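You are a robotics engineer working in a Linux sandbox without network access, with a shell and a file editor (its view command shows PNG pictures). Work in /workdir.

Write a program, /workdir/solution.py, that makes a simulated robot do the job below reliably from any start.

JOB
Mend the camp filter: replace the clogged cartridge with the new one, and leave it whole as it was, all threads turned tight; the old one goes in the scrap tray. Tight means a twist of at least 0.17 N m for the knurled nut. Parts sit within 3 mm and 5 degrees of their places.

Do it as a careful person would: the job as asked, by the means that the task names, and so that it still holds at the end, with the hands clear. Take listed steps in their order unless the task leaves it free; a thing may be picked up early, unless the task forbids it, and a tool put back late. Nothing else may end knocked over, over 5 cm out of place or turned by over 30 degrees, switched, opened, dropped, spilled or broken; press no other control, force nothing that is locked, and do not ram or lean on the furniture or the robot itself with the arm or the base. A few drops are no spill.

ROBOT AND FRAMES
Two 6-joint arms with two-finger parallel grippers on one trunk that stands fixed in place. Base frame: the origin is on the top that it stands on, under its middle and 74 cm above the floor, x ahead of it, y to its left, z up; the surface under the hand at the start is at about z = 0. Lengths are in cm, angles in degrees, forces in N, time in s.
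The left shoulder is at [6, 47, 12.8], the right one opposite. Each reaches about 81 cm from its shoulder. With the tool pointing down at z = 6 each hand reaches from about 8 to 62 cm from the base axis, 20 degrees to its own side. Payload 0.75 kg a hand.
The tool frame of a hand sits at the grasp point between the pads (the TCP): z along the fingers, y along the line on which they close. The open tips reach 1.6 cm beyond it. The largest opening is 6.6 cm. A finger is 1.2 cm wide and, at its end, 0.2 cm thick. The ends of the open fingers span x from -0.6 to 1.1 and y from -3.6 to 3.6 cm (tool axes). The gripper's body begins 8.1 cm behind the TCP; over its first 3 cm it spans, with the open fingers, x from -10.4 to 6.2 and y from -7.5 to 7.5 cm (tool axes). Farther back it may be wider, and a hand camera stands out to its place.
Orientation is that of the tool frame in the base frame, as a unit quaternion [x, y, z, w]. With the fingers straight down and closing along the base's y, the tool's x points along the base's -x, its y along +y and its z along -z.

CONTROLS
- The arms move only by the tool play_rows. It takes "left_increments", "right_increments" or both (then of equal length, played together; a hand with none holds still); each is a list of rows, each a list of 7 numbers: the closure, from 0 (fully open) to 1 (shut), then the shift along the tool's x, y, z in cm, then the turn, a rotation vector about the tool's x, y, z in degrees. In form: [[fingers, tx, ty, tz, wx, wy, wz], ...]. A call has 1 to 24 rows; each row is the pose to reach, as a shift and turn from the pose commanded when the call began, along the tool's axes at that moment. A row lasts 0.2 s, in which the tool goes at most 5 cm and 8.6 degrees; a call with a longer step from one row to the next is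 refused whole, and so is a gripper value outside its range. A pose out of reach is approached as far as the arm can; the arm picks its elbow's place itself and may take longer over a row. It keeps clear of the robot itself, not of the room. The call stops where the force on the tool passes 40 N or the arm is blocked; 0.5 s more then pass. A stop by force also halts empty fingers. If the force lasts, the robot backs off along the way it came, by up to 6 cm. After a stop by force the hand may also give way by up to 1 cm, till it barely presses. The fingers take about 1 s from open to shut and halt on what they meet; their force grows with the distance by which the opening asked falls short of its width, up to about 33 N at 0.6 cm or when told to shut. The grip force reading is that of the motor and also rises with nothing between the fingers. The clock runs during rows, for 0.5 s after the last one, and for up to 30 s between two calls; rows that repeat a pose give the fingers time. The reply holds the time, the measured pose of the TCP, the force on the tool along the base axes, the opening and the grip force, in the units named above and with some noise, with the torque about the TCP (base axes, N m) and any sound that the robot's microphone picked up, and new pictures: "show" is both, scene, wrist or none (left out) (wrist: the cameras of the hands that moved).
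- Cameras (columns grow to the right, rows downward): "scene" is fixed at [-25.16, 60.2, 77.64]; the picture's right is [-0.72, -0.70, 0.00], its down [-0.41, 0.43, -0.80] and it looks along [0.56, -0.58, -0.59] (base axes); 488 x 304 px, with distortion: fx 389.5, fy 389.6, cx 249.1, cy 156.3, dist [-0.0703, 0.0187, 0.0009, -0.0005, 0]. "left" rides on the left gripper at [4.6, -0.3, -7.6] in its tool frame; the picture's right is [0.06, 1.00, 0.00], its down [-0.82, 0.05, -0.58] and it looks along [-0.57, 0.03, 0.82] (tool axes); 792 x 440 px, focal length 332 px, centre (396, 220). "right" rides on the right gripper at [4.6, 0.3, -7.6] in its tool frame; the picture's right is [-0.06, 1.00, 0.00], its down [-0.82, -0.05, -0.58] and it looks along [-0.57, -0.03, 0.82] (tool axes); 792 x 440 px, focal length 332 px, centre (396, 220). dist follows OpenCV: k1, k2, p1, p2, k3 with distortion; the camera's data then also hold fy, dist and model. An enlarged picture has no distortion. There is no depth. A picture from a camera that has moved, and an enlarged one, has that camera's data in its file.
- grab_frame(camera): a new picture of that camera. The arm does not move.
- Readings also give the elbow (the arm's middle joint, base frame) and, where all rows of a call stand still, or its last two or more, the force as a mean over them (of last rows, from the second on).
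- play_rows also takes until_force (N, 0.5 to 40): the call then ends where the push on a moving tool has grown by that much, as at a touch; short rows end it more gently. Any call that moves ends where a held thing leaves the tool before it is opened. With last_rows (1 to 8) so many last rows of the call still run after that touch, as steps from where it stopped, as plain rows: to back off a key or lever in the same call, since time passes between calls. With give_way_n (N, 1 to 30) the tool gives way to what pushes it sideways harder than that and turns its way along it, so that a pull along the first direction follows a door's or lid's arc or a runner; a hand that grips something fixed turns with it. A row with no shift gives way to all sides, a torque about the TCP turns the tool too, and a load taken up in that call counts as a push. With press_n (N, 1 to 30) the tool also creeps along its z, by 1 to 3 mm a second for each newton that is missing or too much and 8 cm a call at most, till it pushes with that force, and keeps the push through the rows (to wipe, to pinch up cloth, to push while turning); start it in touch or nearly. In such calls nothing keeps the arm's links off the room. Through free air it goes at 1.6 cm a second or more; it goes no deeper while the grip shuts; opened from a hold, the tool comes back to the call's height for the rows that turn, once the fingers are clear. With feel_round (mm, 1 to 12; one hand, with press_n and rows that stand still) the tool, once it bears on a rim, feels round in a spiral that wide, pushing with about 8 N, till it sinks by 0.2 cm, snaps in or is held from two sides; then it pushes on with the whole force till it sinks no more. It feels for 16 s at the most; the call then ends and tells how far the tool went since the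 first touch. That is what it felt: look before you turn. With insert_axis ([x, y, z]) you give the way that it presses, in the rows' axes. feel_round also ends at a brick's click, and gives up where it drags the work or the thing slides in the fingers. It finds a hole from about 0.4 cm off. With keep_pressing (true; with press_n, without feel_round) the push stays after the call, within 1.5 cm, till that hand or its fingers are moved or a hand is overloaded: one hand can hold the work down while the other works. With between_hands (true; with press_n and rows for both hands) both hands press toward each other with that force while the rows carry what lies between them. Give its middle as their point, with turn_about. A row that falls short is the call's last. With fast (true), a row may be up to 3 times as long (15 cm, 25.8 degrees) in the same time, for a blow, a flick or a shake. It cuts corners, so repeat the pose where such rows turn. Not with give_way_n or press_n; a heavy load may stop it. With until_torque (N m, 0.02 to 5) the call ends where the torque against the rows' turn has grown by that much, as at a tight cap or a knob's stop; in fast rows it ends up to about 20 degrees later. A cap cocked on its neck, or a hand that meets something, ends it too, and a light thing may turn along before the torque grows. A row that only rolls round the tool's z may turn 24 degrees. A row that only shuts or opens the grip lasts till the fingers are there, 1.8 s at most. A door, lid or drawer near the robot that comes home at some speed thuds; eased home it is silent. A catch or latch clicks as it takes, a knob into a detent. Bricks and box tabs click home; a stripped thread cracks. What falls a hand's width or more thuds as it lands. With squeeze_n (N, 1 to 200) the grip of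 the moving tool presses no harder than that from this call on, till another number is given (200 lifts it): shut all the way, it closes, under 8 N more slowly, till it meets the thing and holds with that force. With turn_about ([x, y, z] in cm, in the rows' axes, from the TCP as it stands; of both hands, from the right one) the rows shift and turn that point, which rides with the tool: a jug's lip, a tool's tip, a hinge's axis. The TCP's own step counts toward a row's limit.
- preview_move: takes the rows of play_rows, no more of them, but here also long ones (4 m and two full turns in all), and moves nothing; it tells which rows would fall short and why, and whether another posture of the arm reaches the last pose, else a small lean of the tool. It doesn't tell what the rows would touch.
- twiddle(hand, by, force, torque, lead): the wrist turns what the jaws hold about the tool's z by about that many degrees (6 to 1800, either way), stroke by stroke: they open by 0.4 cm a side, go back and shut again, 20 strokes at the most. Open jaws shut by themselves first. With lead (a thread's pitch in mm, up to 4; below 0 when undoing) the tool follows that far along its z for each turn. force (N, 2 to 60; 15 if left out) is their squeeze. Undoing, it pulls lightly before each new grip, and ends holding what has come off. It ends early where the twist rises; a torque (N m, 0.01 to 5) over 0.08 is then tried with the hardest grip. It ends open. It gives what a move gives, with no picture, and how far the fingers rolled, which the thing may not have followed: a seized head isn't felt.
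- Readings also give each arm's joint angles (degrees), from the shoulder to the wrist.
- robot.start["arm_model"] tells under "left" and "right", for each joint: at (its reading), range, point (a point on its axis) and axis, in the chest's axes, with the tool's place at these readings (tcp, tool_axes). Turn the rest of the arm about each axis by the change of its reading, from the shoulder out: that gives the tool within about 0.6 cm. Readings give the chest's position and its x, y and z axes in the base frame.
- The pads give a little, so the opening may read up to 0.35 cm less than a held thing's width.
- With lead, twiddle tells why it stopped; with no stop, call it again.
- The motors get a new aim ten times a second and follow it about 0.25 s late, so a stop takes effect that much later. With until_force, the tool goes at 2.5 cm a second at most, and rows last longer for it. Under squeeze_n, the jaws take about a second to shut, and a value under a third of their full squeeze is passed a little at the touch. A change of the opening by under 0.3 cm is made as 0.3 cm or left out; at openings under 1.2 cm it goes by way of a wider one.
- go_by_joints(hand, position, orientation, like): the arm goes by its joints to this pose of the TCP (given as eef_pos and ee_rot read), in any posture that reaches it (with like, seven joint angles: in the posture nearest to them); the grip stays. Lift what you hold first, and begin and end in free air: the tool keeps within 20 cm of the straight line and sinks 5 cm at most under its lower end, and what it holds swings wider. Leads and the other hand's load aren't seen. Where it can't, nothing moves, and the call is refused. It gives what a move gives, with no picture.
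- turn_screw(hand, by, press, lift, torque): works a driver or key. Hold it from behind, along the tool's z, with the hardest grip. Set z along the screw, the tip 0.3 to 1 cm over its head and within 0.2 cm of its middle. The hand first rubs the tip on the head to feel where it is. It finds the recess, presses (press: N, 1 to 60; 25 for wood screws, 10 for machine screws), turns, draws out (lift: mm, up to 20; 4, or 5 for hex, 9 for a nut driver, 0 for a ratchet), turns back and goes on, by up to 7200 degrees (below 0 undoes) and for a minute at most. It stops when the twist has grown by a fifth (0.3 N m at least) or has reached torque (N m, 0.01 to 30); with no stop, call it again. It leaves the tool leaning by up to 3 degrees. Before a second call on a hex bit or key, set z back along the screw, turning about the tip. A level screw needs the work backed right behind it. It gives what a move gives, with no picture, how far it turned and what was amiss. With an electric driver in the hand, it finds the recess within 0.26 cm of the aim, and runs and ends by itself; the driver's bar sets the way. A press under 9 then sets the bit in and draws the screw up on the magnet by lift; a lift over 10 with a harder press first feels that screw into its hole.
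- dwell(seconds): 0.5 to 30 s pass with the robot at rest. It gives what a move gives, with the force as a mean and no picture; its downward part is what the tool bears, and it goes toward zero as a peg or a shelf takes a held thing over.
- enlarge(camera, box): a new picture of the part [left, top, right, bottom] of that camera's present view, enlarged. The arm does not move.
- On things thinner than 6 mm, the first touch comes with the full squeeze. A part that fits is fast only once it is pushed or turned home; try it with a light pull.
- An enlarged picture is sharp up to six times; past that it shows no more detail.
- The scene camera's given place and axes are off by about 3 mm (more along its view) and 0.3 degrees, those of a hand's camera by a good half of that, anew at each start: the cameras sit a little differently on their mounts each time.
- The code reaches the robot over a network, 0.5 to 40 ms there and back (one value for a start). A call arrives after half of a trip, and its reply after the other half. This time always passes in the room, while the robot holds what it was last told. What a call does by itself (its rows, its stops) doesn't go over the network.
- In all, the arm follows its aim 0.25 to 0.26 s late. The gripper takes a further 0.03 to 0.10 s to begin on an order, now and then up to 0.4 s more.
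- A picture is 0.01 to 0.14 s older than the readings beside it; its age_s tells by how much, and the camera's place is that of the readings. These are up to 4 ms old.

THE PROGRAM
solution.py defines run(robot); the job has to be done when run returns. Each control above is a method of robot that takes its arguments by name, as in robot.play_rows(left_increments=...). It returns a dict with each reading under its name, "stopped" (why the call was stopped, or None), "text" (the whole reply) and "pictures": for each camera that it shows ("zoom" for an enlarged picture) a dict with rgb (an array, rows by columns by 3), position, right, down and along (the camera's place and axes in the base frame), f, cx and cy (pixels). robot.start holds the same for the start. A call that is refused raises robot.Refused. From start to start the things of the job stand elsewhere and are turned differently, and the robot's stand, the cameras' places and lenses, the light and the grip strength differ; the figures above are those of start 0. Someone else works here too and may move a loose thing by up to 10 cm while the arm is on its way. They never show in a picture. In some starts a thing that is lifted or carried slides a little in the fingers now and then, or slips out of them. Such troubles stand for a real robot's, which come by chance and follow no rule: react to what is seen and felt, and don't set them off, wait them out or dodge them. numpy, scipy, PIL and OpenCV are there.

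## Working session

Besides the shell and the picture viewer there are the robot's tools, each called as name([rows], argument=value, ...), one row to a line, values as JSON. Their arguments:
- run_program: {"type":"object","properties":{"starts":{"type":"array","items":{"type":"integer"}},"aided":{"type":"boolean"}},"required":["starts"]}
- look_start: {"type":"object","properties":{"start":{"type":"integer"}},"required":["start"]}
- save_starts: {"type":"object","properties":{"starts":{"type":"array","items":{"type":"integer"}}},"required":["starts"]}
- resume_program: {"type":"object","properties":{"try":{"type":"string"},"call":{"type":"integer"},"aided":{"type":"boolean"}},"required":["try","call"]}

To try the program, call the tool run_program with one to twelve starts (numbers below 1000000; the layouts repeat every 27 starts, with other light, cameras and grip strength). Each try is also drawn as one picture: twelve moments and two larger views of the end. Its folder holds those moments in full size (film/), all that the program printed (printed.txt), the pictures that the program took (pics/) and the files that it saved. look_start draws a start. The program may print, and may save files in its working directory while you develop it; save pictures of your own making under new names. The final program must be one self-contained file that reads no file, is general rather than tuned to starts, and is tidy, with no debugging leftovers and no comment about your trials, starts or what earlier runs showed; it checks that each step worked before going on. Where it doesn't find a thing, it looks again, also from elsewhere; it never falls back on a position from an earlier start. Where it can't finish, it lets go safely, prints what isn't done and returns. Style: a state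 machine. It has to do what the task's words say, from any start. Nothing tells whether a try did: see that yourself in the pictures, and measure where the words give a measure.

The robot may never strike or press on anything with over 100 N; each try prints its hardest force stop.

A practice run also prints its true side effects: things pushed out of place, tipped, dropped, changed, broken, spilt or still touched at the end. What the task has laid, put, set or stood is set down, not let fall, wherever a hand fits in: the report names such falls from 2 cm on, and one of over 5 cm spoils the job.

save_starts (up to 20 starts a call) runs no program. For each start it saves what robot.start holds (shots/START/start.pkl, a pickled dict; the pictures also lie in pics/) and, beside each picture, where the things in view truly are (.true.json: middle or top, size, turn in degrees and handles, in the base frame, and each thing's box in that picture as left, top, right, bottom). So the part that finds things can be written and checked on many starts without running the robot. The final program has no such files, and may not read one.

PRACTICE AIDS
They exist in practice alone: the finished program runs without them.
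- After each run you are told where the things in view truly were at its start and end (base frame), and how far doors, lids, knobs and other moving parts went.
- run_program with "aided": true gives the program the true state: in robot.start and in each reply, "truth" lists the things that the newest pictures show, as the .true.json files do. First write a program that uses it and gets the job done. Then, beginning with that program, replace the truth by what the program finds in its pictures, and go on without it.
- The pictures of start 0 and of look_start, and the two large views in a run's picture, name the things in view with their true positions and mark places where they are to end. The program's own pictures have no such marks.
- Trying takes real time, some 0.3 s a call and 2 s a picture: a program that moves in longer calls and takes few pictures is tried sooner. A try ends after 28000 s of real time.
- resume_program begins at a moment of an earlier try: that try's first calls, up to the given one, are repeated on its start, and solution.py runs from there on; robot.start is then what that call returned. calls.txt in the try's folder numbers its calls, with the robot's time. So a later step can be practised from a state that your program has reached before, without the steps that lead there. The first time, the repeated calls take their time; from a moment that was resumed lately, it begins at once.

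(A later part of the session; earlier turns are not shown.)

```bash
cd /workdir; sed 's/  */ /g' $(ls -d runs/* | tail -1)/log.txt | cut -c1-330
```

```text
[3 4s] ROBOT: grab_frame None ['taken']
[3 4s] right (60, 1.0) (42, 0.72) [ 0.08 -0.28 0.36 -1.6 1.54 1.93 -0. -0. -0. -0.15 0.1 0.07 0.05 0.08 0.13]
[5 6s] ROBOT: grab_frame None ['taken']
[5 6s] right (56, 0.9333333333333333) (48, 0.74) [-0.08 0.23 -0.44 -1.47 1.99 1.6 -0. 0. -0.02 -0.16 0.11 0.06 0.14 0.18 0.17]
[7 10s] ROBOT: grab_frame None ['taken']
[7 10s] right (60, 1.0) (39, 0.7) [-0.15 0.11 -0.14 -1.3 1.75 1.36 -0. -0. -0.01 -0.18 0.13 0.05 0.22 0.28 0.23]
[9 12s] ROBOT: grab_frame None ['taken']
[9 12s] right None (43, 0.67) [-0.17 0.2 -0.13 -1.29 1.81 1.41 0.01 0. -0.01 -0.18 0.13 0.05 0.21 0.28 0.22]
[11 14s] ROBOT: grab_frame None ['taken']
[11 14s] right None (56, 0.56) [-0.35 -0.19 0.17 -1.26 1.52 1.14 0.02 0.02 -0.01 -0.18 0.13 0.05 0.19 0.27 0.21]
[13 15s] ROBOT: grab_frame None ['taken']
[13 15s] [-0.24 -0.12 -0.02 -1.27 1.61 1.16 0.03 0.02 -0.04 -0.18 0.13 0.05 0.19 0.28 0.22]
[15 17s] r p [ 32.04 -15.29 21.68] ax [-0.02 0.37] lag [-0.02 0.58 0.15 0. 0.17 -0.15] q6 -1 w 4.2 0.0 F [4.0, 6.1, 6.8] T [-0.32, 0.12, -0.03]
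[18 20s] settled 2 [ 0.05 0. 0.06 0.09 -0.14 -0.13]
[19 22s] r p [ 32.08 -15.22 20.24] ax [-0.15 0.04] lag [-0.02 0.94 -0.42 -0.12 0.49 -0. ] q6 -1 w 4.2 0.1 F [4.3, 5.2, 5.8] T [-0.29, 0.13, 0.05]
[20 22s] settled 1 [-0.01 -0. -0.02 0.02 0.05 -0.15]
[21 22s] ROBOT: grab_frame None ['taken']
[22 24s] gripped r p [ 31.96 -15.15 20.12] ax [ 0.01 -0.04] lag [ 0.08 1.15 0.34 0.03 0. -0.17] q6 -1 w 2.31 11.9 F [1.81, 3.14, 0.17] T [-0.39, 0.08, -0.03]
[23 24s] ROBOT: grab_frame None ['taken']
[23 24s] [([32.0, -4.8, 18.8], 0, -90.0), ([32.0, -15.2, 18.8], 0, -90.0)]
[24 87s] ROBOT: twiddle the force on the tool changed by as much as was asked; the commanded pose is now the measured one ['stopped: the force on the tool changed by as much as was asked; the commanded pose is now the measured one', 'fingers rolled: -185.0', 'strokes: 4']
[24 87s] tw r p [ 31.71 -15.58 24.63] ax [0.22 0.02] lag [ -0.09 0.6 -7.55 0.16 8.63 -136.82] q6 -138 w 6.55 0.1 F [-7.8, -8.7, -7.9] T [0.22, -0.19, -0.02]
[25 87s] ROBOT: grab_frame None ['taken']
[25 87s] [([32.1, -4.9, 18.8], 0, -91.0), ([32.0, -15.3, 18.9], 0, 99.0)] [([32.1, -10.1, 9.4], 0, -91.0)]
[26 91s] ROBOT: twiddle the jaws are shut, and hold nothing ['fingers rolled: 0.0', 'strokes: 0', 'stopped: the jaws are shut, and hold nothing']
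[26 91s] tw r p [ 31.74 -15.6 24.7 ] ax [0.04 0.2 ] lag [ -0.03 0.65 -7.75 -0.09 8.8 -137.12] q6 -138 w 0.0 10.3 F [0.13, -0.29, 0.01] T [-0.25, 0.13, 0.0]
[27 91s] ROBOT: grab_frame None ['taken']
[27 91s] [([32.1, -4.9, 18.8], 0, -91.0), ([32.0, -15.3, 18.9], 0, 99.0)] [([32.1, -10.1, 9.4], 0, -91.0)]
```

```bash
cd /workdir && ls -la . src dev runs && cat src/a_geom.py
```

```text
.:
total 64
drwxr-xr-x  9 agent agent  4096 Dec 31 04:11 .
drwxr-xr-x 22 root  root   4096 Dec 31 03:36 ..
drwxr-xr-x  2 agent agent  4096 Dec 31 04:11 __pycache__
drwxr-xr-x  2 agent agent  4096 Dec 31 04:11 dev
drwxr-xr-x  2 agent agent  4096 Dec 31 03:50 pics
drwxr-xr-x 11 agent agent  4096 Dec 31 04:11 runs
drwxr-xr-x 42 agent agent  4096 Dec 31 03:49 shots
-rw-r--r--  1 agent agent 26719 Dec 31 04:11 solution.py
drwxr-xr-x  2 agent agent  4096 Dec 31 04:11 src
drwxr-xr-x  3 agent agent  4096 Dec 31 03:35 start0

dev:
total 92
drwxr-xr-x 2 agent agent 4096 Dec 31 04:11 .
drwxr-xr-x 9 agent agent 4096 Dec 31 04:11 ..
-rw-r--r-- 1 agent agent  958 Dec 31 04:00 an1.py
-rw-r--r-- 1 agent agent 1797 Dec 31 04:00 an2.py
-rw-r--r-- 1 agent agent  786 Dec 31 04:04 an3.py
-rw-r--r-- 1 agent agent 1829 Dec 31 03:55 cal1.py
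-rw-r--r-- 1 agent agent 4347 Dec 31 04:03 cal2.py
-rw-r--r-- 1 agent agent 1857 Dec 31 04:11 dbg.py
-rw-r--r-- 1 agent agent 1113 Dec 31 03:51 e1.py
-rw-r--r-- 1 agent agent 1520 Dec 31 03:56 e2.py
-rw-r--r-- 1 agent agent 1168 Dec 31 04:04 e3.py
-rw-r--r-- 1 agent agent  933 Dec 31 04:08 e4.py
-rw-r--r-- 1 agent agent 1686 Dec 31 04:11 e5.py
-rw-r--r-- 1 agent agent 2086 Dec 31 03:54 fing0.py
-rw-r--r-- 1 agent agent 2594 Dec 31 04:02 fing1.py
-rw-r--r-- 1 agent agent 1172 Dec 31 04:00 kin0.py
-rw-r--r-- 1 agent agent 3196 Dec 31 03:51 lib0.py
-rwxr-xr-x 1 agent agent  135 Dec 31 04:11 mk.sh
-rw-r--r-- 1 agent agent  623 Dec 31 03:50 mont.py
-rw-r--r-- 1 agent agent 1296 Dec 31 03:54 pnp0.py
-rw-r--r-- 1 agent agent 4532 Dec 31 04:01 vis0.py

runs:
total 44
drwxr-xr-x 11 agent agent 4096 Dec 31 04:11 .
drwxr-xr-x  9 agent agent 4096 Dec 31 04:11 ..
drwxr-xr-x  4 agent agent 4096 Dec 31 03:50 003_start8
drwxr-xr-x  4 agent agent 4096 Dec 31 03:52 004_start8
drwxr-xr-x  4 agent agent 4096 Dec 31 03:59 005_start34
drwxr-xr-x  4 agent agent 4096 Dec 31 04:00 005_start7
drwxr-xr-x  4 agent agent 4096 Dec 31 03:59 005_start8
drwxr-xr-x  4 agent agent 4096 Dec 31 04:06 006_start21
drwxr-xr-x  4 agent agent 4096 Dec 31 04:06 006_start4
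drwxr-xr-x  4 agent agent 4096 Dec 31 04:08 007_start21
drwxr-xr-x  4 agent agent 4096 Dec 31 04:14 008_start8

src:
total 40
drwxr-xr-x 2 agent agent 4096 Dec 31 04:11 .
drwxr-xr-x 9 agent agent 4096 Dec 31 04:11 ..
-rw-r--r-- 1 agent agent 4251 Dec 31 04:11 a_geom.py
-rw-r--r-- 1 agent agent 9483 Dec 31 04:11 b_vision.py
-rw-r--r-- 1 agent agent 9442 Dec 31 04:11 c_arm.py
import cv2
import numpy as np
from scipy.spatial.transform import Rotation

UP = np.array([0.0, 0.0, 1.0])


class Trouble(Exception):
    """A step did not work out."""


# ---------------------------------------------------------------- geometry (cm, degrees)

def turn(rotvec):
    return cv2.Rodrigues(np.radians(np.asarray(rotvec, float)))[0]


def rotvec(R):
    return Rotation.from_matrix(R).as_rotvec(degrees=True)


def about_y(angle):
    c, s = np.cos(np.radians(angle)), np.sin(np.radians(angle))
    return np.array([[c, 0, s], [0, 1, 0], [-s, 0, c]])


def about_z(angle):
    c, s = np.cos(np.radians(angle)), np.sin(np.radians(angle))
    return np.array([[c, -s, 0], [s, c, 0], [0, 0, 1]])


def unit(v):
    return v / np.linalg.norm(v, axis=-1, keepdims=True)


def wrap(angle, period=360.0):
    return (angle + period / 2) % period - period / 2


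def heading(v):
    return float(np.degrees(np.arctan2(v[1], v[0])))


def towards(angle):
    return about_z(angle)[:, 0]


def flat(v):
    return np.array([v[0], v[1], 0.0])


def span(v):
    return float(np.hypot(v[0], v[1]))


def angle_between(a, b):
    return float(np.degrees(np.arctan2(np.linalg.norm(np.cross(a, b)), a @ b)))


def swing(a, b):
    """The least rotation that takes direction a to direction b."""
    axis = np.cross(a, b)
    return turn(axis / (np.linalg.norm(axis) + 1e-12) * angle_between(a, b))


class Pose:
    """A place and an orientation."""

    def __init__(self, p=(0, 0, 0), R=np.eye(3)):
        self.p, self.R = np.array(p, float), np.array(R, float)

    def __matmul__(self, other):
        return Pose(self.p + self.R @ other.p, self.R @ other.R)

    def __call__(self, points):
        return np.asarray(points, float) @ self.R.T + self.p

    @property
    def axis(self):
        return self.R[:, 2]

    @property
    def tilt(self):
        return angle_between(self.axis, UP)

    def inverse(self):
        return Pose(-self.R.T @ self.p, self.R.T)

    def shifted(self, by):
        return Pose(self.p + by, self.R)

    def raised(self, by):
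        return self.shifted(UP * by)

    def nudged(self, x):
        """Shifted by x[:3] and turned about its own origin by x[3:], both along the world's axes."""
        return Pose(self.p + x[:3], turn(x[3:]) @ self.R)

    def to(self, other):
        """The nudge that leads to the other pose."""
        return np.r_[other.p - self.p, rotvec(other.R @ self.R.T)]


def pointing_down(yaw, lean=0.0):
    """Tool axes with the hand's camera looking towards yaw, and the fingers leaning that way."""
    return about_z(yaw) @ about_y(180 - lean)


# ---------------------------------------------------------------- arm kinematics

UPPER_ARM = np.array([5.955, 0.0, 30.0])
FOREARM, HAND = 30.0, 19.97
JOINT_LOW = np.array([-170, -100, 16, -170, -100, -172])
JOINT_HIGH = np.array([170, 67, 170, 170, 122, 172])


def forward(q):
    """Tool pose seen from the shoulder, and its Jacobian (cm and degrees per degree)."""
    R, point = np.eye(3), np.zeros(3)
    axes, points = [], []
    links = (0 * UP, UPPER_ARM, FOREARM * UP, 0 * UP, 0 * UP, HAND * UP)
    for angle, column, link in zip(q, (2, 1, 1, 2, 1, 2), links):
        axes.append(R[:, column])
        points.append(point)
        R = R @ (about_z(angle) if column == 2 else about_y(angle))
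        point = point + R @ link
    axes = np.array(axes)
    return Pose(point, R), np.vstack([np.radians(np.cross(axes, point - np.array(points))).T, axes.T])


def inverse(pose):
    """Joint angles (elbow up) for a tool pose seen from the shoulder; None if it is too far."""
    wrist = pose.p - HAND * pose.axis
    upper, far = np.linalg.norm(UPPER_ARM), np.linalg.norm(wrist)
    if not 5 < far < upper + FOREARM:
        return None
    bend = np.degrees(np.arccos((far ** 2 - upper ** 2 - FOREARM ** 2) / (2 * upper * FOREARM)))
    inner = np.degrees(np.arccos((far ** 2 + upper ** 2 - FOREARM ** 2) / (2 * upper * far)))
    kink = heading(UPPER_ARM[[2, 0]])
    q = [heading(wrist), heading([wrist[2], span(wrist)]) - inner - kink, bend + kink]
    M = (about_z(q[0]) @ about_y(q[1] + q[2])).T @ pose.R
    return np.array(q + [heading(M[:, 2]), heading([M[2, 2], span(M[:, 2])]), heading([-M[2, 0], M[2, 1]])])
```

```bash
cd /workdir && cat src/b_vision.py
```

```text
# ---------------------------------------------------------------- pictures and edges

class View:
    """A picture with the best known pose of its camera."""

    def __init__(self, picture):
        self.image = np.asarray(picture["rgb"], np.float32)
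        self.f = picture["f"]
        self.centre = np.array([picture["cx"], picture["cy"]]) - 0.5
        axes = np.array([picture["right"], picture["down"], picture["along"]]).T
        self.camera = Pose(picture["position"], Rotation.from_matrix(axes).as_matrix())
        self.hidden = np.zeros(self.image.shape[:2], np.uint8)

    def project(self, points):
        d = (np.asarray(points, float) - self.camera.p) @ self.camera.R
        return self.centre + self.f * d[..., :2] / np.maximum(d[..., 2:], 0.5)

    def depth(self, points):
        return (points - self.camera.p) @ self.camera.axis

    def on_level(self, pixels, z):
        """Where the rays through these pixels meet the level z."""
        q = (np.asarray(pixels, float) - self.centre) / self.f
        rays = np.concatenate([q, np.ones_like(q[..., :1])], -1) @ self.camera.R.T
        return self.camera.p + rays * (z - self.camera.p[2]) / np.minimum(rays[..., 2:], -1e-3)

    def colours(self, pixels):
        pixels = pixels.astype(np.float32)
        return cv2.remap(self.image, pixels[..., 0], pixels[..., 1], cv2.INTER_LINEAR, borderValue=(np.nan,) * 3)

    def cover(self, clouds, margin=3):
        """The mask of what is hidden, with the outlines of these point clouds added."""
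        mask = self.hidden.copy()
        for cloud in clouds:
            cloud = cloud[self.depth(cloud) > 0.5]
            if len(cloud) > 2:
                hull = cv2.convexHull(np.round(self.project(cloud)).astype(np.int32))
                cv2.fillConvexPoly(mask, hull, 1)
                cv2.polylines(mask, [hull], True, 1, 2 * margin + 1)
        return mask

    def shows(self, pixels, mask):
        height, width = mask.shape
        u, v = np.moveaxis(np.round(pixels).astype(int), -1, 0)
        within = (u > 3) & (u < width - 4) & (v > 3) & (v < height - 4)
        return within & (mask[np.clip(v, 0, height - 1), np.clip(u, 0, width - 1)] == 0)


def blueness(c):
    return (c[..., 2] - c[..., 0]) / (c.sum(-1) + 20)


def darker(inside, outside):
    return np.log((outside.sum(-1) + 15) / (inside.sum(-1) + 15)) / 0.7


def bluer(inside, outside):
    gain = (blueness(inside) - np.maximum(blueness(outside), -0.02)) / 0.12
    return np.where(blueness(inside) > 0.06, gain, 0)


def find_edges(view, pixels, normals, reach, test):
    """Along each normal, the nearest step that passes the test (a score of about 1 or more)."""
    steps = np.arange(-reach - 3, reach + 3.01, 0.5)
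    profile = view.colours(pixels[:, None] + steps[None, :, None] * normals[:, None])
    at = [profile[:, k:k + len(steps) - 12] for k in range(13)]
    score = np.nan_to_num(test((at[1] + at[3] + at[4]) / 3, (at[8] + at[9] + at[11]) / 3), nan=-1)
    slope = np.nan_to_num(np.linalg.norm(at[4] - at[8], axis=-1))
    slope /= slope.max(1, keepdims=True) + 1e-6
    best = (np.minimum(score, 1) + 0.3 * slope - 0.3 * np.abs(steps[6:-6]) / reach).argmax(1)
    found = score[np.arange(len(pixels)), best] > 0.5
    offset = steps[6:-6][best]
    fine = np.arange(-2.5, 2.51, 0.5)
    for _ in range(2):
        profile = view.colours(pixels[:, None] + (offset[:, None] + fine)[..., None] * normals[:, None])
        step = profile[:, :2].mean(1) - profile[:, -2:].mean(1)
        slope = np.einsum("nsc,nc->ns", profile[:, :-1] - profile[:, 1:], step)
        slope = np.clip(slope - 0.3 * slope.max(1, keepdims=True), 0, None)
        offset = offset + np.nan_to_num(slope @ (fine[1:] - 0.25) / (slope.sum(1) + 1e-9))
    return pixels + offset[:, None] * normals, found


def circle(radius, z, count=48, centre=(0, 0)):
    a = np.arange(count) * 2 * np.pi / count
    return np.c_[centre[0] + radius * np.cos(a), centre[1] + radius * np.sin(a), np.full(count, z)]


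def lathe(*profile):
    return np.vstack([circle(radius, z) for radius, z in profile])


def box(half_x, half_y, low, high):
    return np.array([[x, y, z] for x in (-half_x, half_x) for y in (-half_y, half_y) for z in (low, high)], float)


def rounded_box(half_x, half_y, low, high, radius):
    angles = np.radians(np.linspace(0, 90, 5))
    ball = np.array([[np.cos(e) * np.cos(a), np.cos(e) * np.sin(a), np.sin(e)] for e in angles for a in angles])
    corners = box(half_x - radius, half_y - radius, low + radius, high - radius)
    return np.vstack([c + radius * ball * np.sign(c - corners.mean(0)) for c in corners])


class Outline:
    """The silhouette of a convex cloud of points; keep picks the stretches that are to be used."""

    def __init__(self, cloud, test, keep=None, step=4):
        self.cloud, self.test, self.keep, self.step = cloud, test, keep, step

    def trace(self, view, pose):
        """Points on the edge in the thing's own frame, and their outward normals in the picture."""
        world = pose(self.cloud)
        pixels, depth = view.project(world), np.maximum(view.depth(world), 0.5)
        a = cv2.convexHull(pixels.astype(np.float32), returnPoints=False).ravel()
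        b = np.roll(a, -1)
        side = pixels[b] - pixels[a]
        length = np.linalg.norm(side, axis=1)
        run = np.r_[0, np.cumsum(length)]
        s = np.arange(0, run[-1], max(self.step, run[-1] / 500))
        k = np.searchsorted(run, s, "right") - 1
        t = (s - run[k]) / length[k]
        t = (t * depth[a[k]] / (t * depth[a[k]] + (1 - t) * depth[b[k]]))[:, None]
        points = self.cloud[a[k]] * (1 - t) + self.cloud[b[k]] * t
        normals = side[k][:, ::-1] * [1, -1] / length[k, None]
        keep = self.keep(points, pose.inverse()(view.camera.p)) if self.keep else slice(None)
        return points[keep], normals[keep]


class Line:
    """A straight edge from a to b; the outside is to the left of it in the picture."""

    def __init__(self, a, b, test, count=10):
        self.points, self.test = np.linspace(a, b, count), test

    def trace(self, view, pose):
        ends = view.project(pose(self.points[[0, -1]]))
        return self.points, np.tile(unit(ends[1] - ends[0])[::-1] * [1, -1], (len(self.points), 1))


class Sighting:
    """The outcome of a fit: the pose, what the picture told about it, and how well the edges agreed."""

    def __init__(self, pose, information, matched, expected, pixels):
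        self.pose, self.information, self.matched, self.pixels = pose, information, matched, pixels
        self.share = matched / max(expected, 1)


def traced(view, edges, pose, mask):
    """For each edge, those of its points that are in sight, with their pixels and normals."""
    for edge in edges:
        points, normals = edge.trace(view, pose)
        pixels = view.project(pose(points))
        shown = view.shows(pixels, mask)
        if shown.any():
            yield edge, points[shown], pixels[shown], normals[shown]


def best_shift(view, edges, pose, mask, reach):
    """The shift in the picture at which most edges pass their tests."""
    steps = np.arange(-reach, reach + 1, max(1.5, reach / 24))
    shifts = np.stack(np.meshgrid(steps, steps), -1).reshape(-1, 2)
    total = -0.02 * np.linalg.norm(shifts, axis=1)
    gap = max(2.0, steps[1] - steps[0])
    for edge, _, pixels, normals in traced(view, edges, pose, mask):
        at = pixels[None] + shifts[:, None]
        score = edge.test(view.colours(at - gap * normals), view.colours(at + gap * normals))
        total = total + (np.clip(np.nan_to_num(score), 0, 1) * view.shows(at, mask)).sum(1)
    return shifts[total.argmax()]


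def locate(view, edges, guess, spread, blockers=(), search=0, reaches=(6, 4, 2.5, 2)):
    """Fit a thing's pose to its edges. spread: the guess's standard deviations or its covariance."""
    spread = np.asarray(spread, float)
    prior = np.linalg.inv(spread if spread.ndim == 2 else np.diag(spread ** 2))
    mask = view.cover(blockers)
    x, pose = np.zeros(6), guess
    shift = best_shift(view, edges, guess, mask, search) if search else np.zeros(2)
    for reach in reaches:
        rows = [(points, normals, *find_edges(view, pixels + shift, normals, reach, edge.test))
                for edge, points, pixels, normals in traced(view, edges, pose, mask)]
        shift = np.zeros(2)
        if not rows:
            return Sighting(guess, np.zeros((6, 6)), 0, 0, np.zeros((0, 2)))
        points, normals, seen, found = (np.concatenate(column) for column in zip(*rows))
        points, normals, seen = points[found], normals[found], seen[found]
        noise = 0.3 * np.sqrt(max(len(points) / 15, 1))
        for width in (4 * reach, reach, reach / 3, reach / 4, reach / 4):
            world = pose(points)
            pixels = view.project(world)
            miss = ((pixels - seen) * normals).sum(1)
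            across = np.c_[normals, -(normals * (pixels - view.centre)).sum(1) / view.f]
            pull = across @ view.camera.R.T * (view.f / view.depth(world))[:, None]
            J = np.c_[pull, np.radians(np.cross(world - pose.p, pull))]
            weight = 1 / (1 + (miss / width) ** 2) / noise ** 2
            information = J.T @ (J * weight[:, None])
            x = x - np.linalg.solve(information + prior, J.T @ (weight * miss) + prior @ x)
            pose = guess.nudged(x)
    close = np.abs(miss) < 1.2
    return Sighting(pose, information, int(close.sum()), len(found), seen[close])
```

```bash
cd /workdir && cat src/c_arm.py; cat dev/dbg.py; cat dev/e5.py; cat dev/mk.sh; cat dev/mont.py
```

```text
# ---------------------------------------------------------------- one arm

FULL_OPENING = 6.6
FINGER = np.array([[-1.289, 0.313, -1.5], [-0.13, -0.02, 1.583], [0.748, -0.018, 1.583],
                   [0.795, 0.393, 1.583], [1.394, 1.813, -1.5]])


def finger_corners(opening, side):
    return (FINGER + [0, opening / 2, 0]) * [1, side, 1]


def finger_edges(opening):
    edges = []
    for side in (-1, 1):
        corners = finger_corners(opening, side)
        for a, b in ((0, 1), (1, 2), (3, 4)):
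            a, b = (corners[a], corners[b])[::side]
            edges.append(Line(a + 0.15 * (b - a), b + 0.15 * (a - b), darker))
    return edges


def finger_clouds(opening):
    """Convex pieces that hide what the fingers hide from the hand's camera."""
    clouds = []
    for side in (-1, 1):
        c = finger_corners(opening, side)
        root, knuckle = c[1] + 2.6 * (c[0] - c[1]), c[3] + 1.5 * (c[4] - c[3])
        wide = np.array([0, 14.0 * side, 0])
        clouds += [np.vstack([c, root, knuckle]), np.vstack([root, knuckle, root + wide, knuckle + wide])]
    return clouds


class Arm:
    """An arm with its hand and camera. Poses are true ones, in the frame that is tied to the filter.

    errors holds what the readings are off by: six joint offsets, the shoulder's shift,
    and the camera's shift and turn on its mount. Pictures of the filter and the fingers refine it.
    """

    def __init__(self, robot, name):
        self.robot, self.name = robot, name
        start = robot.start
        self.signs = np.array([1, 1, 1, 1, 1, 1] if name == "right" else [-1, 1, 1, -1, 1, -1])
        self.shoulder = np.add(start["chest position"], start["arm_model"][name]["point"][1])
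        self.errors = np.zeros(15)
        self.doubt = np.diag(np.array([1.5, 1, 1.5, 3, 3, 3, 1, 1, 0.1, 0.25, 0.25, 0.25, 0.2, 0.2, 0.2]) ** 2)
        self.read(start)
        self.mount = self.reading().inverse() @ View(start["pictures"][name]).camera
        self.command = self.q - self.lag(self.q, 0)
        self.closure, self.last_fix = 0.0, self.q

    # readings and poses

    def read(self, reply):
        q = np.delete(reply[self.name + "_joint angles"], 2) * self.signs
        rotation = Rotation.from_quat(reply[self.name + "_ee_rot"]).as_matrix()
        self.q = self.refined(q, Pose(reply[self.name + "_eef_pos"], rotation))
        self.width = reply[self.name + "_width"]
        self.reply = reply
        return reply

    def refined(self, q, reading):
        """Joint angles near q that agree with a read tool pose, which has finer steps than they."""
        pose, J = forward(q)
        J, miss = (a * np.array([1 / 0.015] * 3 + [1 / 0.07] * 3) for a in (J.T, pose.shifted(self.shoulder).to(reading)))
        return q + np.linalg.solve(J @ J.T + np.eye(6) / 0.05 ** 2, J @ miss)

    def reading(self):
        return forward(self.q)[0].shifted(self.shoulder)

    def pose(self, q=None, errors=None):
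        errors = self.errors if errors is None else errors
        return forward((self.q if q is None else q) + errors[:6])[0].shifted(self.shoulder + errors[6:9])

    def camera(self, errors=None):
        errors = self.errors if errors is None else errors
        return self.pose(errors=errors) @ self.mount.nudged(errors[9:])

    def joints(self, pose):
        """The readings at which the tool truly has this pose; None if it is out of reach."""
        q = inverse(pose.shifted(-self.shoulder - self.errors[6:9]))
        if q is None:
            return None
        q = q - self.errors[:6]
        return q if np.all((q > JOINT_LOW) & (q < JOINT_HIGH)) else None

    def bearing(self, point):
        return heading(point - self.shoulder)

    # pictures

    def look(self, at=None, zoom=1.0):
        """A picture from the hand, if asked enlarged round a point."""
        if at is None:
            picture = self.robot.grab_frame(camera=self.name)["pictures"][self.name]
        else:
            whole = self.robot.start["pictures"][self.name]
            size = np.array(whole["rgb"].shape[1::-1])
            d = self.camera().inverse()(at)
            middle = np.clip(size / 2 + whole["f"] * d[:2] / d[2], size / zoom / 2, size - size / zoom / 2)
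            corners = np.round(np.r_[middle - size / zoom / 2, middle + size / zoom / 2])
            picture = self.robot.enlarge(camera=self.name, box=[int(c) for c in corners])["pictures"]["zoom"]
        view = View(picture)
        self.q = self.refined(self.q, view.camera @ self.mount.inverse())
        view.camera = self.camera()
        view.hidden = view.cover([self.pose()(c) for c in finger_clouds(self.width)], round(view.f / 110))
        return view

    def learn(self, view, edges, true_pose, apparent, blockers=(), search=0, least=25):
        """Refine the errors from a thing whose pose is known. apparent(errors): where it would seem to be."""
        H = np.array([true_pose.to(apparent(self.errors + 0.01 * e)) / 0.01 for e in np.eye(15)]).T
        spread = H @ self.doubt @ H.T + np.diag([0.01] * 3 + [0.03] * 3) ** 2
        sight = locate(view, edges, true_pose, spread, blockers, search, (10, 6, 4, 2.5, 2) if search else (4, 2.5, 2))
        if sight.matched >= least and sight.share > 0.4:
            gain = self.doubt @ H.T @ np.linalg.inv(spread)
            left = np.linalg.inv(np.linalg.inv(spread) + sight.information)
            self.errors = self.errors + gain @ true_pose.to(sight.pose)
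            self.doubt = self.doubt - gain @ (spread - left) @ gain.T
            view.camera = self.camera()
            return sight
        return None

    def learn_from_fingers(self, view):
        hidden, view.hidden = view.hidden, 0 * view.hidden
        hand, mount = self.pose(), self.mount.nudged(self.errors[9:])
        sight = self.learn(view, finger_edges(self.width), hand,
                           lambda errors: hand @ mount @ self.mount.nudged(errors[9:]).inverse(), search=24)
        view.hidden = hidden
        return sight

    def learn_from_landmark(self, view, edges, pose, blockers=(), search=0):
        moved = min(np.abs(self.q - self.last_fix)[:5].max() / 30, 1) + 0.05
        self.doubt[:6, :6] += np.eye(6) * 0.08 ** 2 * moved
        self.last_fix = self.q
        return self.learn(view, edges, pose, lambda errors: view.camera @ self.camera(errors).inverse() @ pose,
                          blockers, search)

    # motion

    @staticmethod
    def lag(q, way):
        """How far the joints rest off their command, by gravity and by friction against the way they went."""
        pose = forward(q)[0]
        out = span(pose.p - HAND * pose.axis)
        sag = np.array([0, 0.028 * out, 0.37, 0, 0, 0])
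        return sag - way * np.array([0.17, 0.3 + 0.019 * out, 0.5, 0.25, 0.28, 0.28])

    def play(self, commands, closure=None, **options):
        """Send joint commands as rows, in as many calls as they need."""
        self.closure = self.closure if closure is None else closure
        path = [self.command]
        for command in commands:
            step = forward(path[-1])[0].to(forward(command)[0])
            parts = int(max(np.linalg.norm(step[:3]) / 4.6, np.linalg.norm(step[3:]) / 8.2)) + 1
            path += list(np.linspace(path[-1], command, parts + 1)[1:])
        for first in range(1, len(path), 24):
            origin = forward(self.command)[0].inverse()
            steps = [origin @ forward(command)[0] for command in path[first:first + 24]]
            rows = [[float(v) for v in (self.closure, *s.p, *rotvec(s.R))] for s in steps]
            reply = self.read(self.robot.play_rows(**{self.name + "_increments": rows}, **options))
            self.command = path[first:first + 24][-1]
            if reply["stopped"]:
                self.command = self.q - self.lag(self.q, 0)
                raise Trouble(f"the {self.name} arm was stopped: {reply['stopped']}")

    def follow(self, path, **options):
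        """Pass through these joint readings, leading each joint by its friction."""
        path = np.array([self.q] + list(path))
        ways = np.clip(np.diff(path, axis=0) / 0.03, -1, 1)
        self.play([q - self.lag(q, way) for q, way in zip(path[1:], ways)], **options)

    def move(self, goal, speed=2.5, spin=6.0):
        """Go straight to a pose; speed and spin are per row."""
        start = self.pose()
        step = start.to(goal)
        count = int(max(np.linalg.norm(step[:3]) / speed, np.linalg.norm(step[3:]) / spin)) + 2
        shares = np.minimum(np.arange(1, count + 1) / (count - 0.7), 1)
        shares[-2] = min(shares[-2], 1 - 0.3 / count)
        path = [self.joints(start.nudged(step * share)) for share in shares]
        if any(q is None for q in path):
            raise Trouble(f"the {self.name} arm cannot reach {np.round(goal.p, 1)}")
        self.follow(path)

    def grip(self, opening, force=None):
        options = {} if force is None else {"squeeze_n": force}
        self.play([self.command], float(np.clip(1 - opening / FULL_OPENING, 0, 1)), **options)

    def take_command(self):
        """Make the command a known one again, in free air."""
        command = self.q - self.lag(self.q, 0)
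        pose = forward(command)[0].shifted(self.shoulder)
        self.read(self.robot.go_by_joints(hand=self.name, position=pose.p.tolist(),
                                          orientation=Rotation.from_matrix(pose.R).as_quat().tolist()))
        self.command = command


# ======== development only
import pickle, time, base64, zlib
np.set_printoptions(precision=2, suppress=True, linewidth=220)
_LOG = open('log.txt', 'w')
class Spy:
    def __init__(s, robot):
        s._r = robot; s.start = robot.start; s.Refused = robot.Refused; s.n = 0; s.clock = 0; s.truth = {}; s.calls = []
        s.note(robot.start)
    def note(s, r):
        s.clock = r.get('clock', s.clock)
        if 'truth' in r:
            T = {}
            for x in r['truth']: T.setdefault(x['name'], []).append(x)
            s.truth.update(T)
    def __getattr__(s, name):
        def call(**kw):
            r = getattr(s._r, name)(**kw); s.n += 1; s.note(r)
            s.calls.append((s.n, name, kw, {k: v for k, v in r.items() if k not in ('pictures', 'truth')}))
            extra = [l for l in r.get('text', '').split('\n') if l and not l.startswith(('left_', 'right_', 'clock', 'chest', 'left joints', 'right joints')) and 'times; it has' not in l]
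            if extra or r.get('stopped'): log('  ROBOT:', name, r.get('stopped'), extra)
            return r
        return call
SPY = [None]
def log(*a):
    print('[%d %.0fs]' % (SPY[0].n, SPY[0].clock) if SPY[0] else '', *a, file=_LOG); _LOG.flush()
def tru(name):
    return [(x['centre'], x['tilt'], x['yaw']) for x in SPY[0].truth.get(name, [])]
def keep(view, tag, **more):
    d = dict(view.__dict__); d['image'] = d['image'].astype(np.uint8); d['camera'] = (view.camera.p, view.camera.R); d.update(more)
    open('v%04d_%s.pkl' % (SPY[0].n, tag), 'wb').write(zlib.compress(pickle.dumps(d), 1))
def st(arm, tag=''):
    P = arm.pose(); r = arm.reply; h = arm.name
    log(tag, h[0], 'p', P.p, 'ax', -P.axis[:2] * 57.3, 'lag', arm.q - arm.command, 'q6 %.0f' % arm.q[5], 'w', arm.width, r[h + '_finger_force'], 'F', r.get(h + '_mean force', r[h + '_force']), 'T', r[h + '_wrist_torque'])
BASE=[Outline(rounded_box(6,9.52,0,2.85,.56),bluer,lambda P,c:P[:,2]>1.4)]
def setup(robot,names=('right',)):
    robot=SPY[0]=Spy(robot)
    C=flat(robot.truth['filter base'][0]['centre']); F=Pose(C); arms={}
    for h in names:
        a=arms[h]=Arm(robot,h); a.doubt[6:8,6:8]=np.eye(2)*.05**2; a.take_command(); az=a.bearing(C); u=towards(az)
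        for k,(back,z,yaw,lean) in enumerate(((16,30,0,0),(12,25,35,8),(12,25,-35,8),(18,22,0,20),(6,26,0,0))):
            a.move(Pose(C-u*back+[0,0,z],pointing_down(az+yaw,lean)))
            v=a.look(); f=a.learn_from_fingers(v) if k<3 else None
            s=a.learn_from_landmark(v,BASE,F,search=50 if k==0 else 12)
            log(h,f and (f.matched,f.share),s and (s.matched,round(s.share,2)),a.errors)
    return robot,C,F,arms
def settle(a,goal,n=3):
    for i in range(n):
        e=a.pose().to(goal)
        if np.abs(e[:3]).max()<.05: break
        a.follow([a.joints(goal)]*2)
    log('settled',i,a.pose().to(goal))
def run(robot):
    robot,C,F,arms=setup(robot); a=arms['right']
    N=C+[0,-5.2,0]; az=a.bearing(N); R=pointing_down(az)
    a.move(Pose(N+[0,0,23],R)); v=a.look(); a.learn_from_landmark(v,BASE,F); log(a.errors)
    a.grip(4.2)
    G=Pose(N+[0,0,20.1],R)
    a.move(G.raised(1.8)); st(a); settle(a,G.raised(1.8)); a.move(G,speed=.5); st(a); settle(a,G); keep(a.look(),'pre')
    a.grip(0,15); st(a,'gripped'); keep(a.look(),'grip'); log(tru('knurled nut'))
    for k in range(6):
        r=a.read(robot.twiddle(hand='right',by=-540,lead=-1.0,force=20)); st(a,'tw'); keep(a.look(),'tw'); log(tru('knurled nut'),tru('filter base'))
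        if a.width<3: break
    pickle.dump(robot.calls,open('calls.pkl','wb'))
#!/bin/sh
cd /workdir; cat src/a_geom.py src/b_vision.py src/c_arm.py dev/dbg.py "$@" > solution.py; python3 -m py_compile solution.py
import sys
from PIL import Image, ImageDraw
def mont(files,out,cols=3,scale=1.0):
    ims=[Image.open(f).convert('RGB') for f in files]
    ims=[m.resize((int(m.width*scale),int(m.height*scale)),Image.LANCZOS) for m in ims]
    w=max(m.width for m in ims);h=max(m.height for m in ims)
    rows=(len(ims)+cols-1)//cols
    W=Image.new('RGB',(w*cols,h*rows))
    for i,m in enumerate(ims):
        ImageDraw.Draw(m).text((3,3),files[i].split('/')[-1],fill=(255,0,255))
        W.paste(m,((i%cols)*w,(i//cols)*h))
    W.save(out)
if __name__=='__main__':
    mont(sys.argv[4:],sys.argv[1],int(sys.argv[2]),float(sys.argv[3]))
```

View /workdir/start0/pics/000_scene.png

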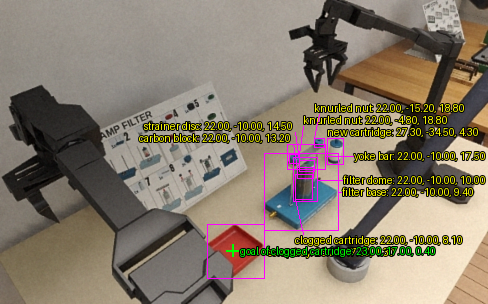

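```bash
cd /workdir && ls runs/008_start8 runs/008_start8/pics runs/008_start8/film; cat runs/008_start8/log.txt; ls shots/8/pics; cat shots/8/pics/*right.true.json | head -c 5000
```

```text
runs/008_start8:
calls.pkl
calls.txt
film
film.png
log.txt
pics
printed.txt
solution.py
v0021_pre.pkl
v0023_grip.pkl
v0025_tw.pkl
v0027_tw.pkl

runs/008_start8/film:
00_0s.png
01_6s.png
02_6s.png
03_12s.png
04_12s.png
05_17s.png
06_17s.png
07_22s.png
08_22s.png
09_87s.png
10_87s.png
11_91s.png

runs/008_start8/pics:
000_left.json
000_left.png
000_right.json
000_right.png
000_scene.json
000_scene.png
003_right.json
003_right.png
006_right.json
006_right.png
008_right.json
008_right.png
011_right.json
011_right.png
013_right.json
013_right.png
015_right.json
015_right.png
025_right.json
025_right.png
027_right.json
027_right.png
030_right.json
030_right.png
032_right.json
032_right.png
[3 4s]   ROBOT: grab_frame None ['taken']
[3 4s] right (60, 1.0) (42, 0.72) [ 0.08 -0.28  0.36 -1.6   1.54  1.93 -0.   -0.   -0.   -0.15  0.1   0.07  0.05  0.08  0.13]
[5 6s]   ROBOT: grab_frame None ['taken']
[5 6s] right (56, 0.9333333333333333) (48, 0.74) [-0.08  0.23 -0.44 -1.47  1.99  1.6  -0.    0.   -0.02 -0.16  0.11  0.06  0.14  0.18  0.17]
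[7 10s]   ROBOT: grab_frame None ['taken']
[7 10s] right (60, 1.0) (39, 0.7) [-0.15  0.11 -0.14 -1.3   1.75  1.36 -0.   -0.   -0.01 -0.18  0.13  0.05  0.22  0.28  0.23]
[9 12s]   ROBOT: grab_frame None ['taken']
[9 12s] right None (43, 0.67) [-0.17  0.2  -0.13 -1.29  1.81  1.41  0.01  0.   -0.01 -0.18  0.13  0.05  0.21  0.28  0.22]
[11 14s]   ROBOT: grab_frame None ['taken']
[11 14s] right None (56, 0.56) [-0.35 -0.19  0.17 -1.26  1.52  1.14  0.02  0.02 -0.01 -0.18  0.13  0.05  0.19  0.27  0.21]
[13 15s]   ROBOT: grab_frame None ['taken']
[13 15s] [-0.24 -0.12 -0.02 -1.27  1.61  1.16  0.03  0.02 -0.04 -0.18  0.13  0.05  0.19  0.28  0.22]
[15 17s]  r p [ 32.04 -15.29  21.68] ax [-0.02  0.37] lag [-0.02  0.58  0.15  0.    0.17 -0.15] q6 -1 w 4.2 0.0 F [4.0, 6.1, 6.8] T [-0.32, 0.12, -0.03]
[18 20s] settled 2 [ 0.05  0.    0.06  0.09 -0.14 -0.13]
[19 22s]  r p [ 32.08 -15.22  20.24] ax [-0.15  0.04] lag [-0.02  0.94 -0.42 -0.12  0.49 -0.  ] q6 -1 w 4.2 0.1 F [4.3, 5.2, 5.8] T [-0.29, 0.13, 0.05]
[20 22s] settled 1 [-0.01 -0.   -0.02  0.02  0.05 -0.15]
[21 22s]   ROBOT: grab_frame None ['taken']
[22 24s] gripped r p [ 31.96 -15.15  20.12] ax [ 0.01 -0.04] lag [ 0.08  1.15  0.34  0.03  0.   -0.17] q6 -1 w 2.31 11.9 F [1.81, 3.14, 0.17] T [-0.39, 0.08, -0.03]
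[23 24s]   ROBOT: grab_frame None ['taken']
[23 24s] [([32.0, -4.8, 18.8], 0, -90.0), ([32.0, -15.2, 18.8], 0, -90.0)]
[24 87s]   ROBOT: twiddle the force on the tool changed by as much as was asked; the commanded pose is now the measured one ['stopped: the force on the tool changed by as much as was asked; the commanded pose is now the measured one', 'fingers rolled: -185.0', 'strokes: 4']
[24 87s] tw r p [ 31.71 -15.58  24.63] ax [0.22 0.02] lag [  -0.09    0.6    -7.55    0.16    8.63 -136.82] q6 -138 w 6.55 0.1 F [-7.8, -8.7, -7.9] T [0.22, -0.19, -0.02]
[25 87s]   ROBOT: grab_frame None ['taken']
[25 87s] [([32.1, -4.9, 18.8], 0, -91.0), ([32.0, -15.3, 18.9], 0, 99.0)] [([32.1, -10.1, 9.4], 0, -91.0)]
[26 91s]   ROBOT: twiddle the jaws are shut, and hold nothing ['fingers rolled: 0.0', 'strokes: 0', 'stopped: the jaws are shut, and hold nothing']
[26 91s] tw r p [ 31.74 -15.6   24.7 ] ax [0.04 0.2 ] lag [  -0.03    0.65   -7.75   -0.09    8.8  -137.12] q6 -138 w 0.0 10.3 F [0.13, -0.29, 0.01] T [-0.25, 0.13, 0.0]
[27 91s]   ROBOT: grab_frame None ['taken']
[27 91s] [([32.1, -4.9, 18.8], 0, -91.0), ([32.0, -15.3, 18.9], 0, 99.0)] [([32.1, -10.1, 9.4], 0, -91.0)]
000_left.json
000_left.png
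000_left.true.json
000_right.json
000_right.png
000_right.true.json
000_scene.json
000_scene.png
000_scene.true.json
{"time_s": 0.0, "things": [{"name": "new cartridge", "centre": [31.0, -28.6, 4.3], "size": [4.2, 4.2, 8.6], "yaw": -55.0, "tilt": 0, "foot_top_z": [0.0, 8.6], "box": [307, 45, 361, 101]}, {"name": "carbon block", "centre": [32.0, -10.0, 13.2], "size": [4.4, 4.4, 3.2], "yaw": -90.0, "tilt": 0, "foot_top_z": [11.6, 14.8], "box": [518, 54, 572, 86]}, {"name": "strainer disc", "centre": [32.0, -10.0, 14.5], "size": [4.4, 4.4, 1.0], "yaw": -90.0, "tilt": 0, "foot_top_z": [14.0, 15.0], "box": [529, 59, 593, 85]}, {"name": "filter dome", "centre": [32.0, -10.0, 10.0], "size": [5.9, 5.9, 14.0], "yaw": -90.0, "tilt": 0, "foot_top_z": [3.0, 17.0], "box": [489, 32, 607, 136]}, {"name": "yoke bar", "centre": [32.0, -10.0, 17.5], "size": [13.2, 2.6, 1.0], "yaw": -90.0, "tilt": 0, "foot_top_z": [17.0, 18.0], "box": [471, 73, 696, 133]}, {"name": "knurled nut", "centre": [32.0, -4.8, 18.8], "size": [2.4, 2.4, 1.7], "yaw": -90.0, "tilt": 0, "foot_top_z": [18.0, 19.7], "box": [648, 80, 706, 128]}, {"name": "knurled nut", "centre": [32.0, -15.2, 18.8], "size": [2.4, 2.4, 1.7], "yaw": -90.0, "tilt": 0, "foot_top_z": [18.0, 19.7], "box": [477, 94, 522, 140]}, {"name": "clogged cartridge", "centre": [32.0, -10.0, 8.1], "size": [4.2, 4.2, 8.6], "yaw": -90.0, "tilt": 0, "foot_top_z": [3.8, 12.4], "box": [499, 43, 549, 87]}, {"name": "scrap", "top": [33.0, 17.0, 0.4], "size": [12.4, 10.4], "yaw": -90.0}, {"name": "filter base", "centre": [32.0, -10.0, 9.4], "size": [23.2, 12.0, 18.7], "yaw": -90.0, "tilt": 0, "foot_top_z": [0.0, 18.7], "box": [406, 0, 629, 128]}, {"name": "filter leaflet", "centre": [53.9, 24.2, 13.3], "size": [42.0, 19.3, 26.5], "yaw": -96.0, "tilt": 0, "foot_top_z":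 [0.0, 26.5], "box": [594, 142, 792, 400]}, {"name": "scrap tray", "centre": [33.0, 17.0, 1.3], "size": [13.0, 11.0, 2.5], "yaw": -90.0, "tilt": 0, "foot_top_z": [0.0, 2.5], "box": [701, 0, 792, 112]}]}
```

```bash
cd /workdir && python3 dev/mont.py pics/m.png 2 1 runs/008_start8/pics/0{03,06,11,13,15,27}_right.png
```

```text
(no output)
```

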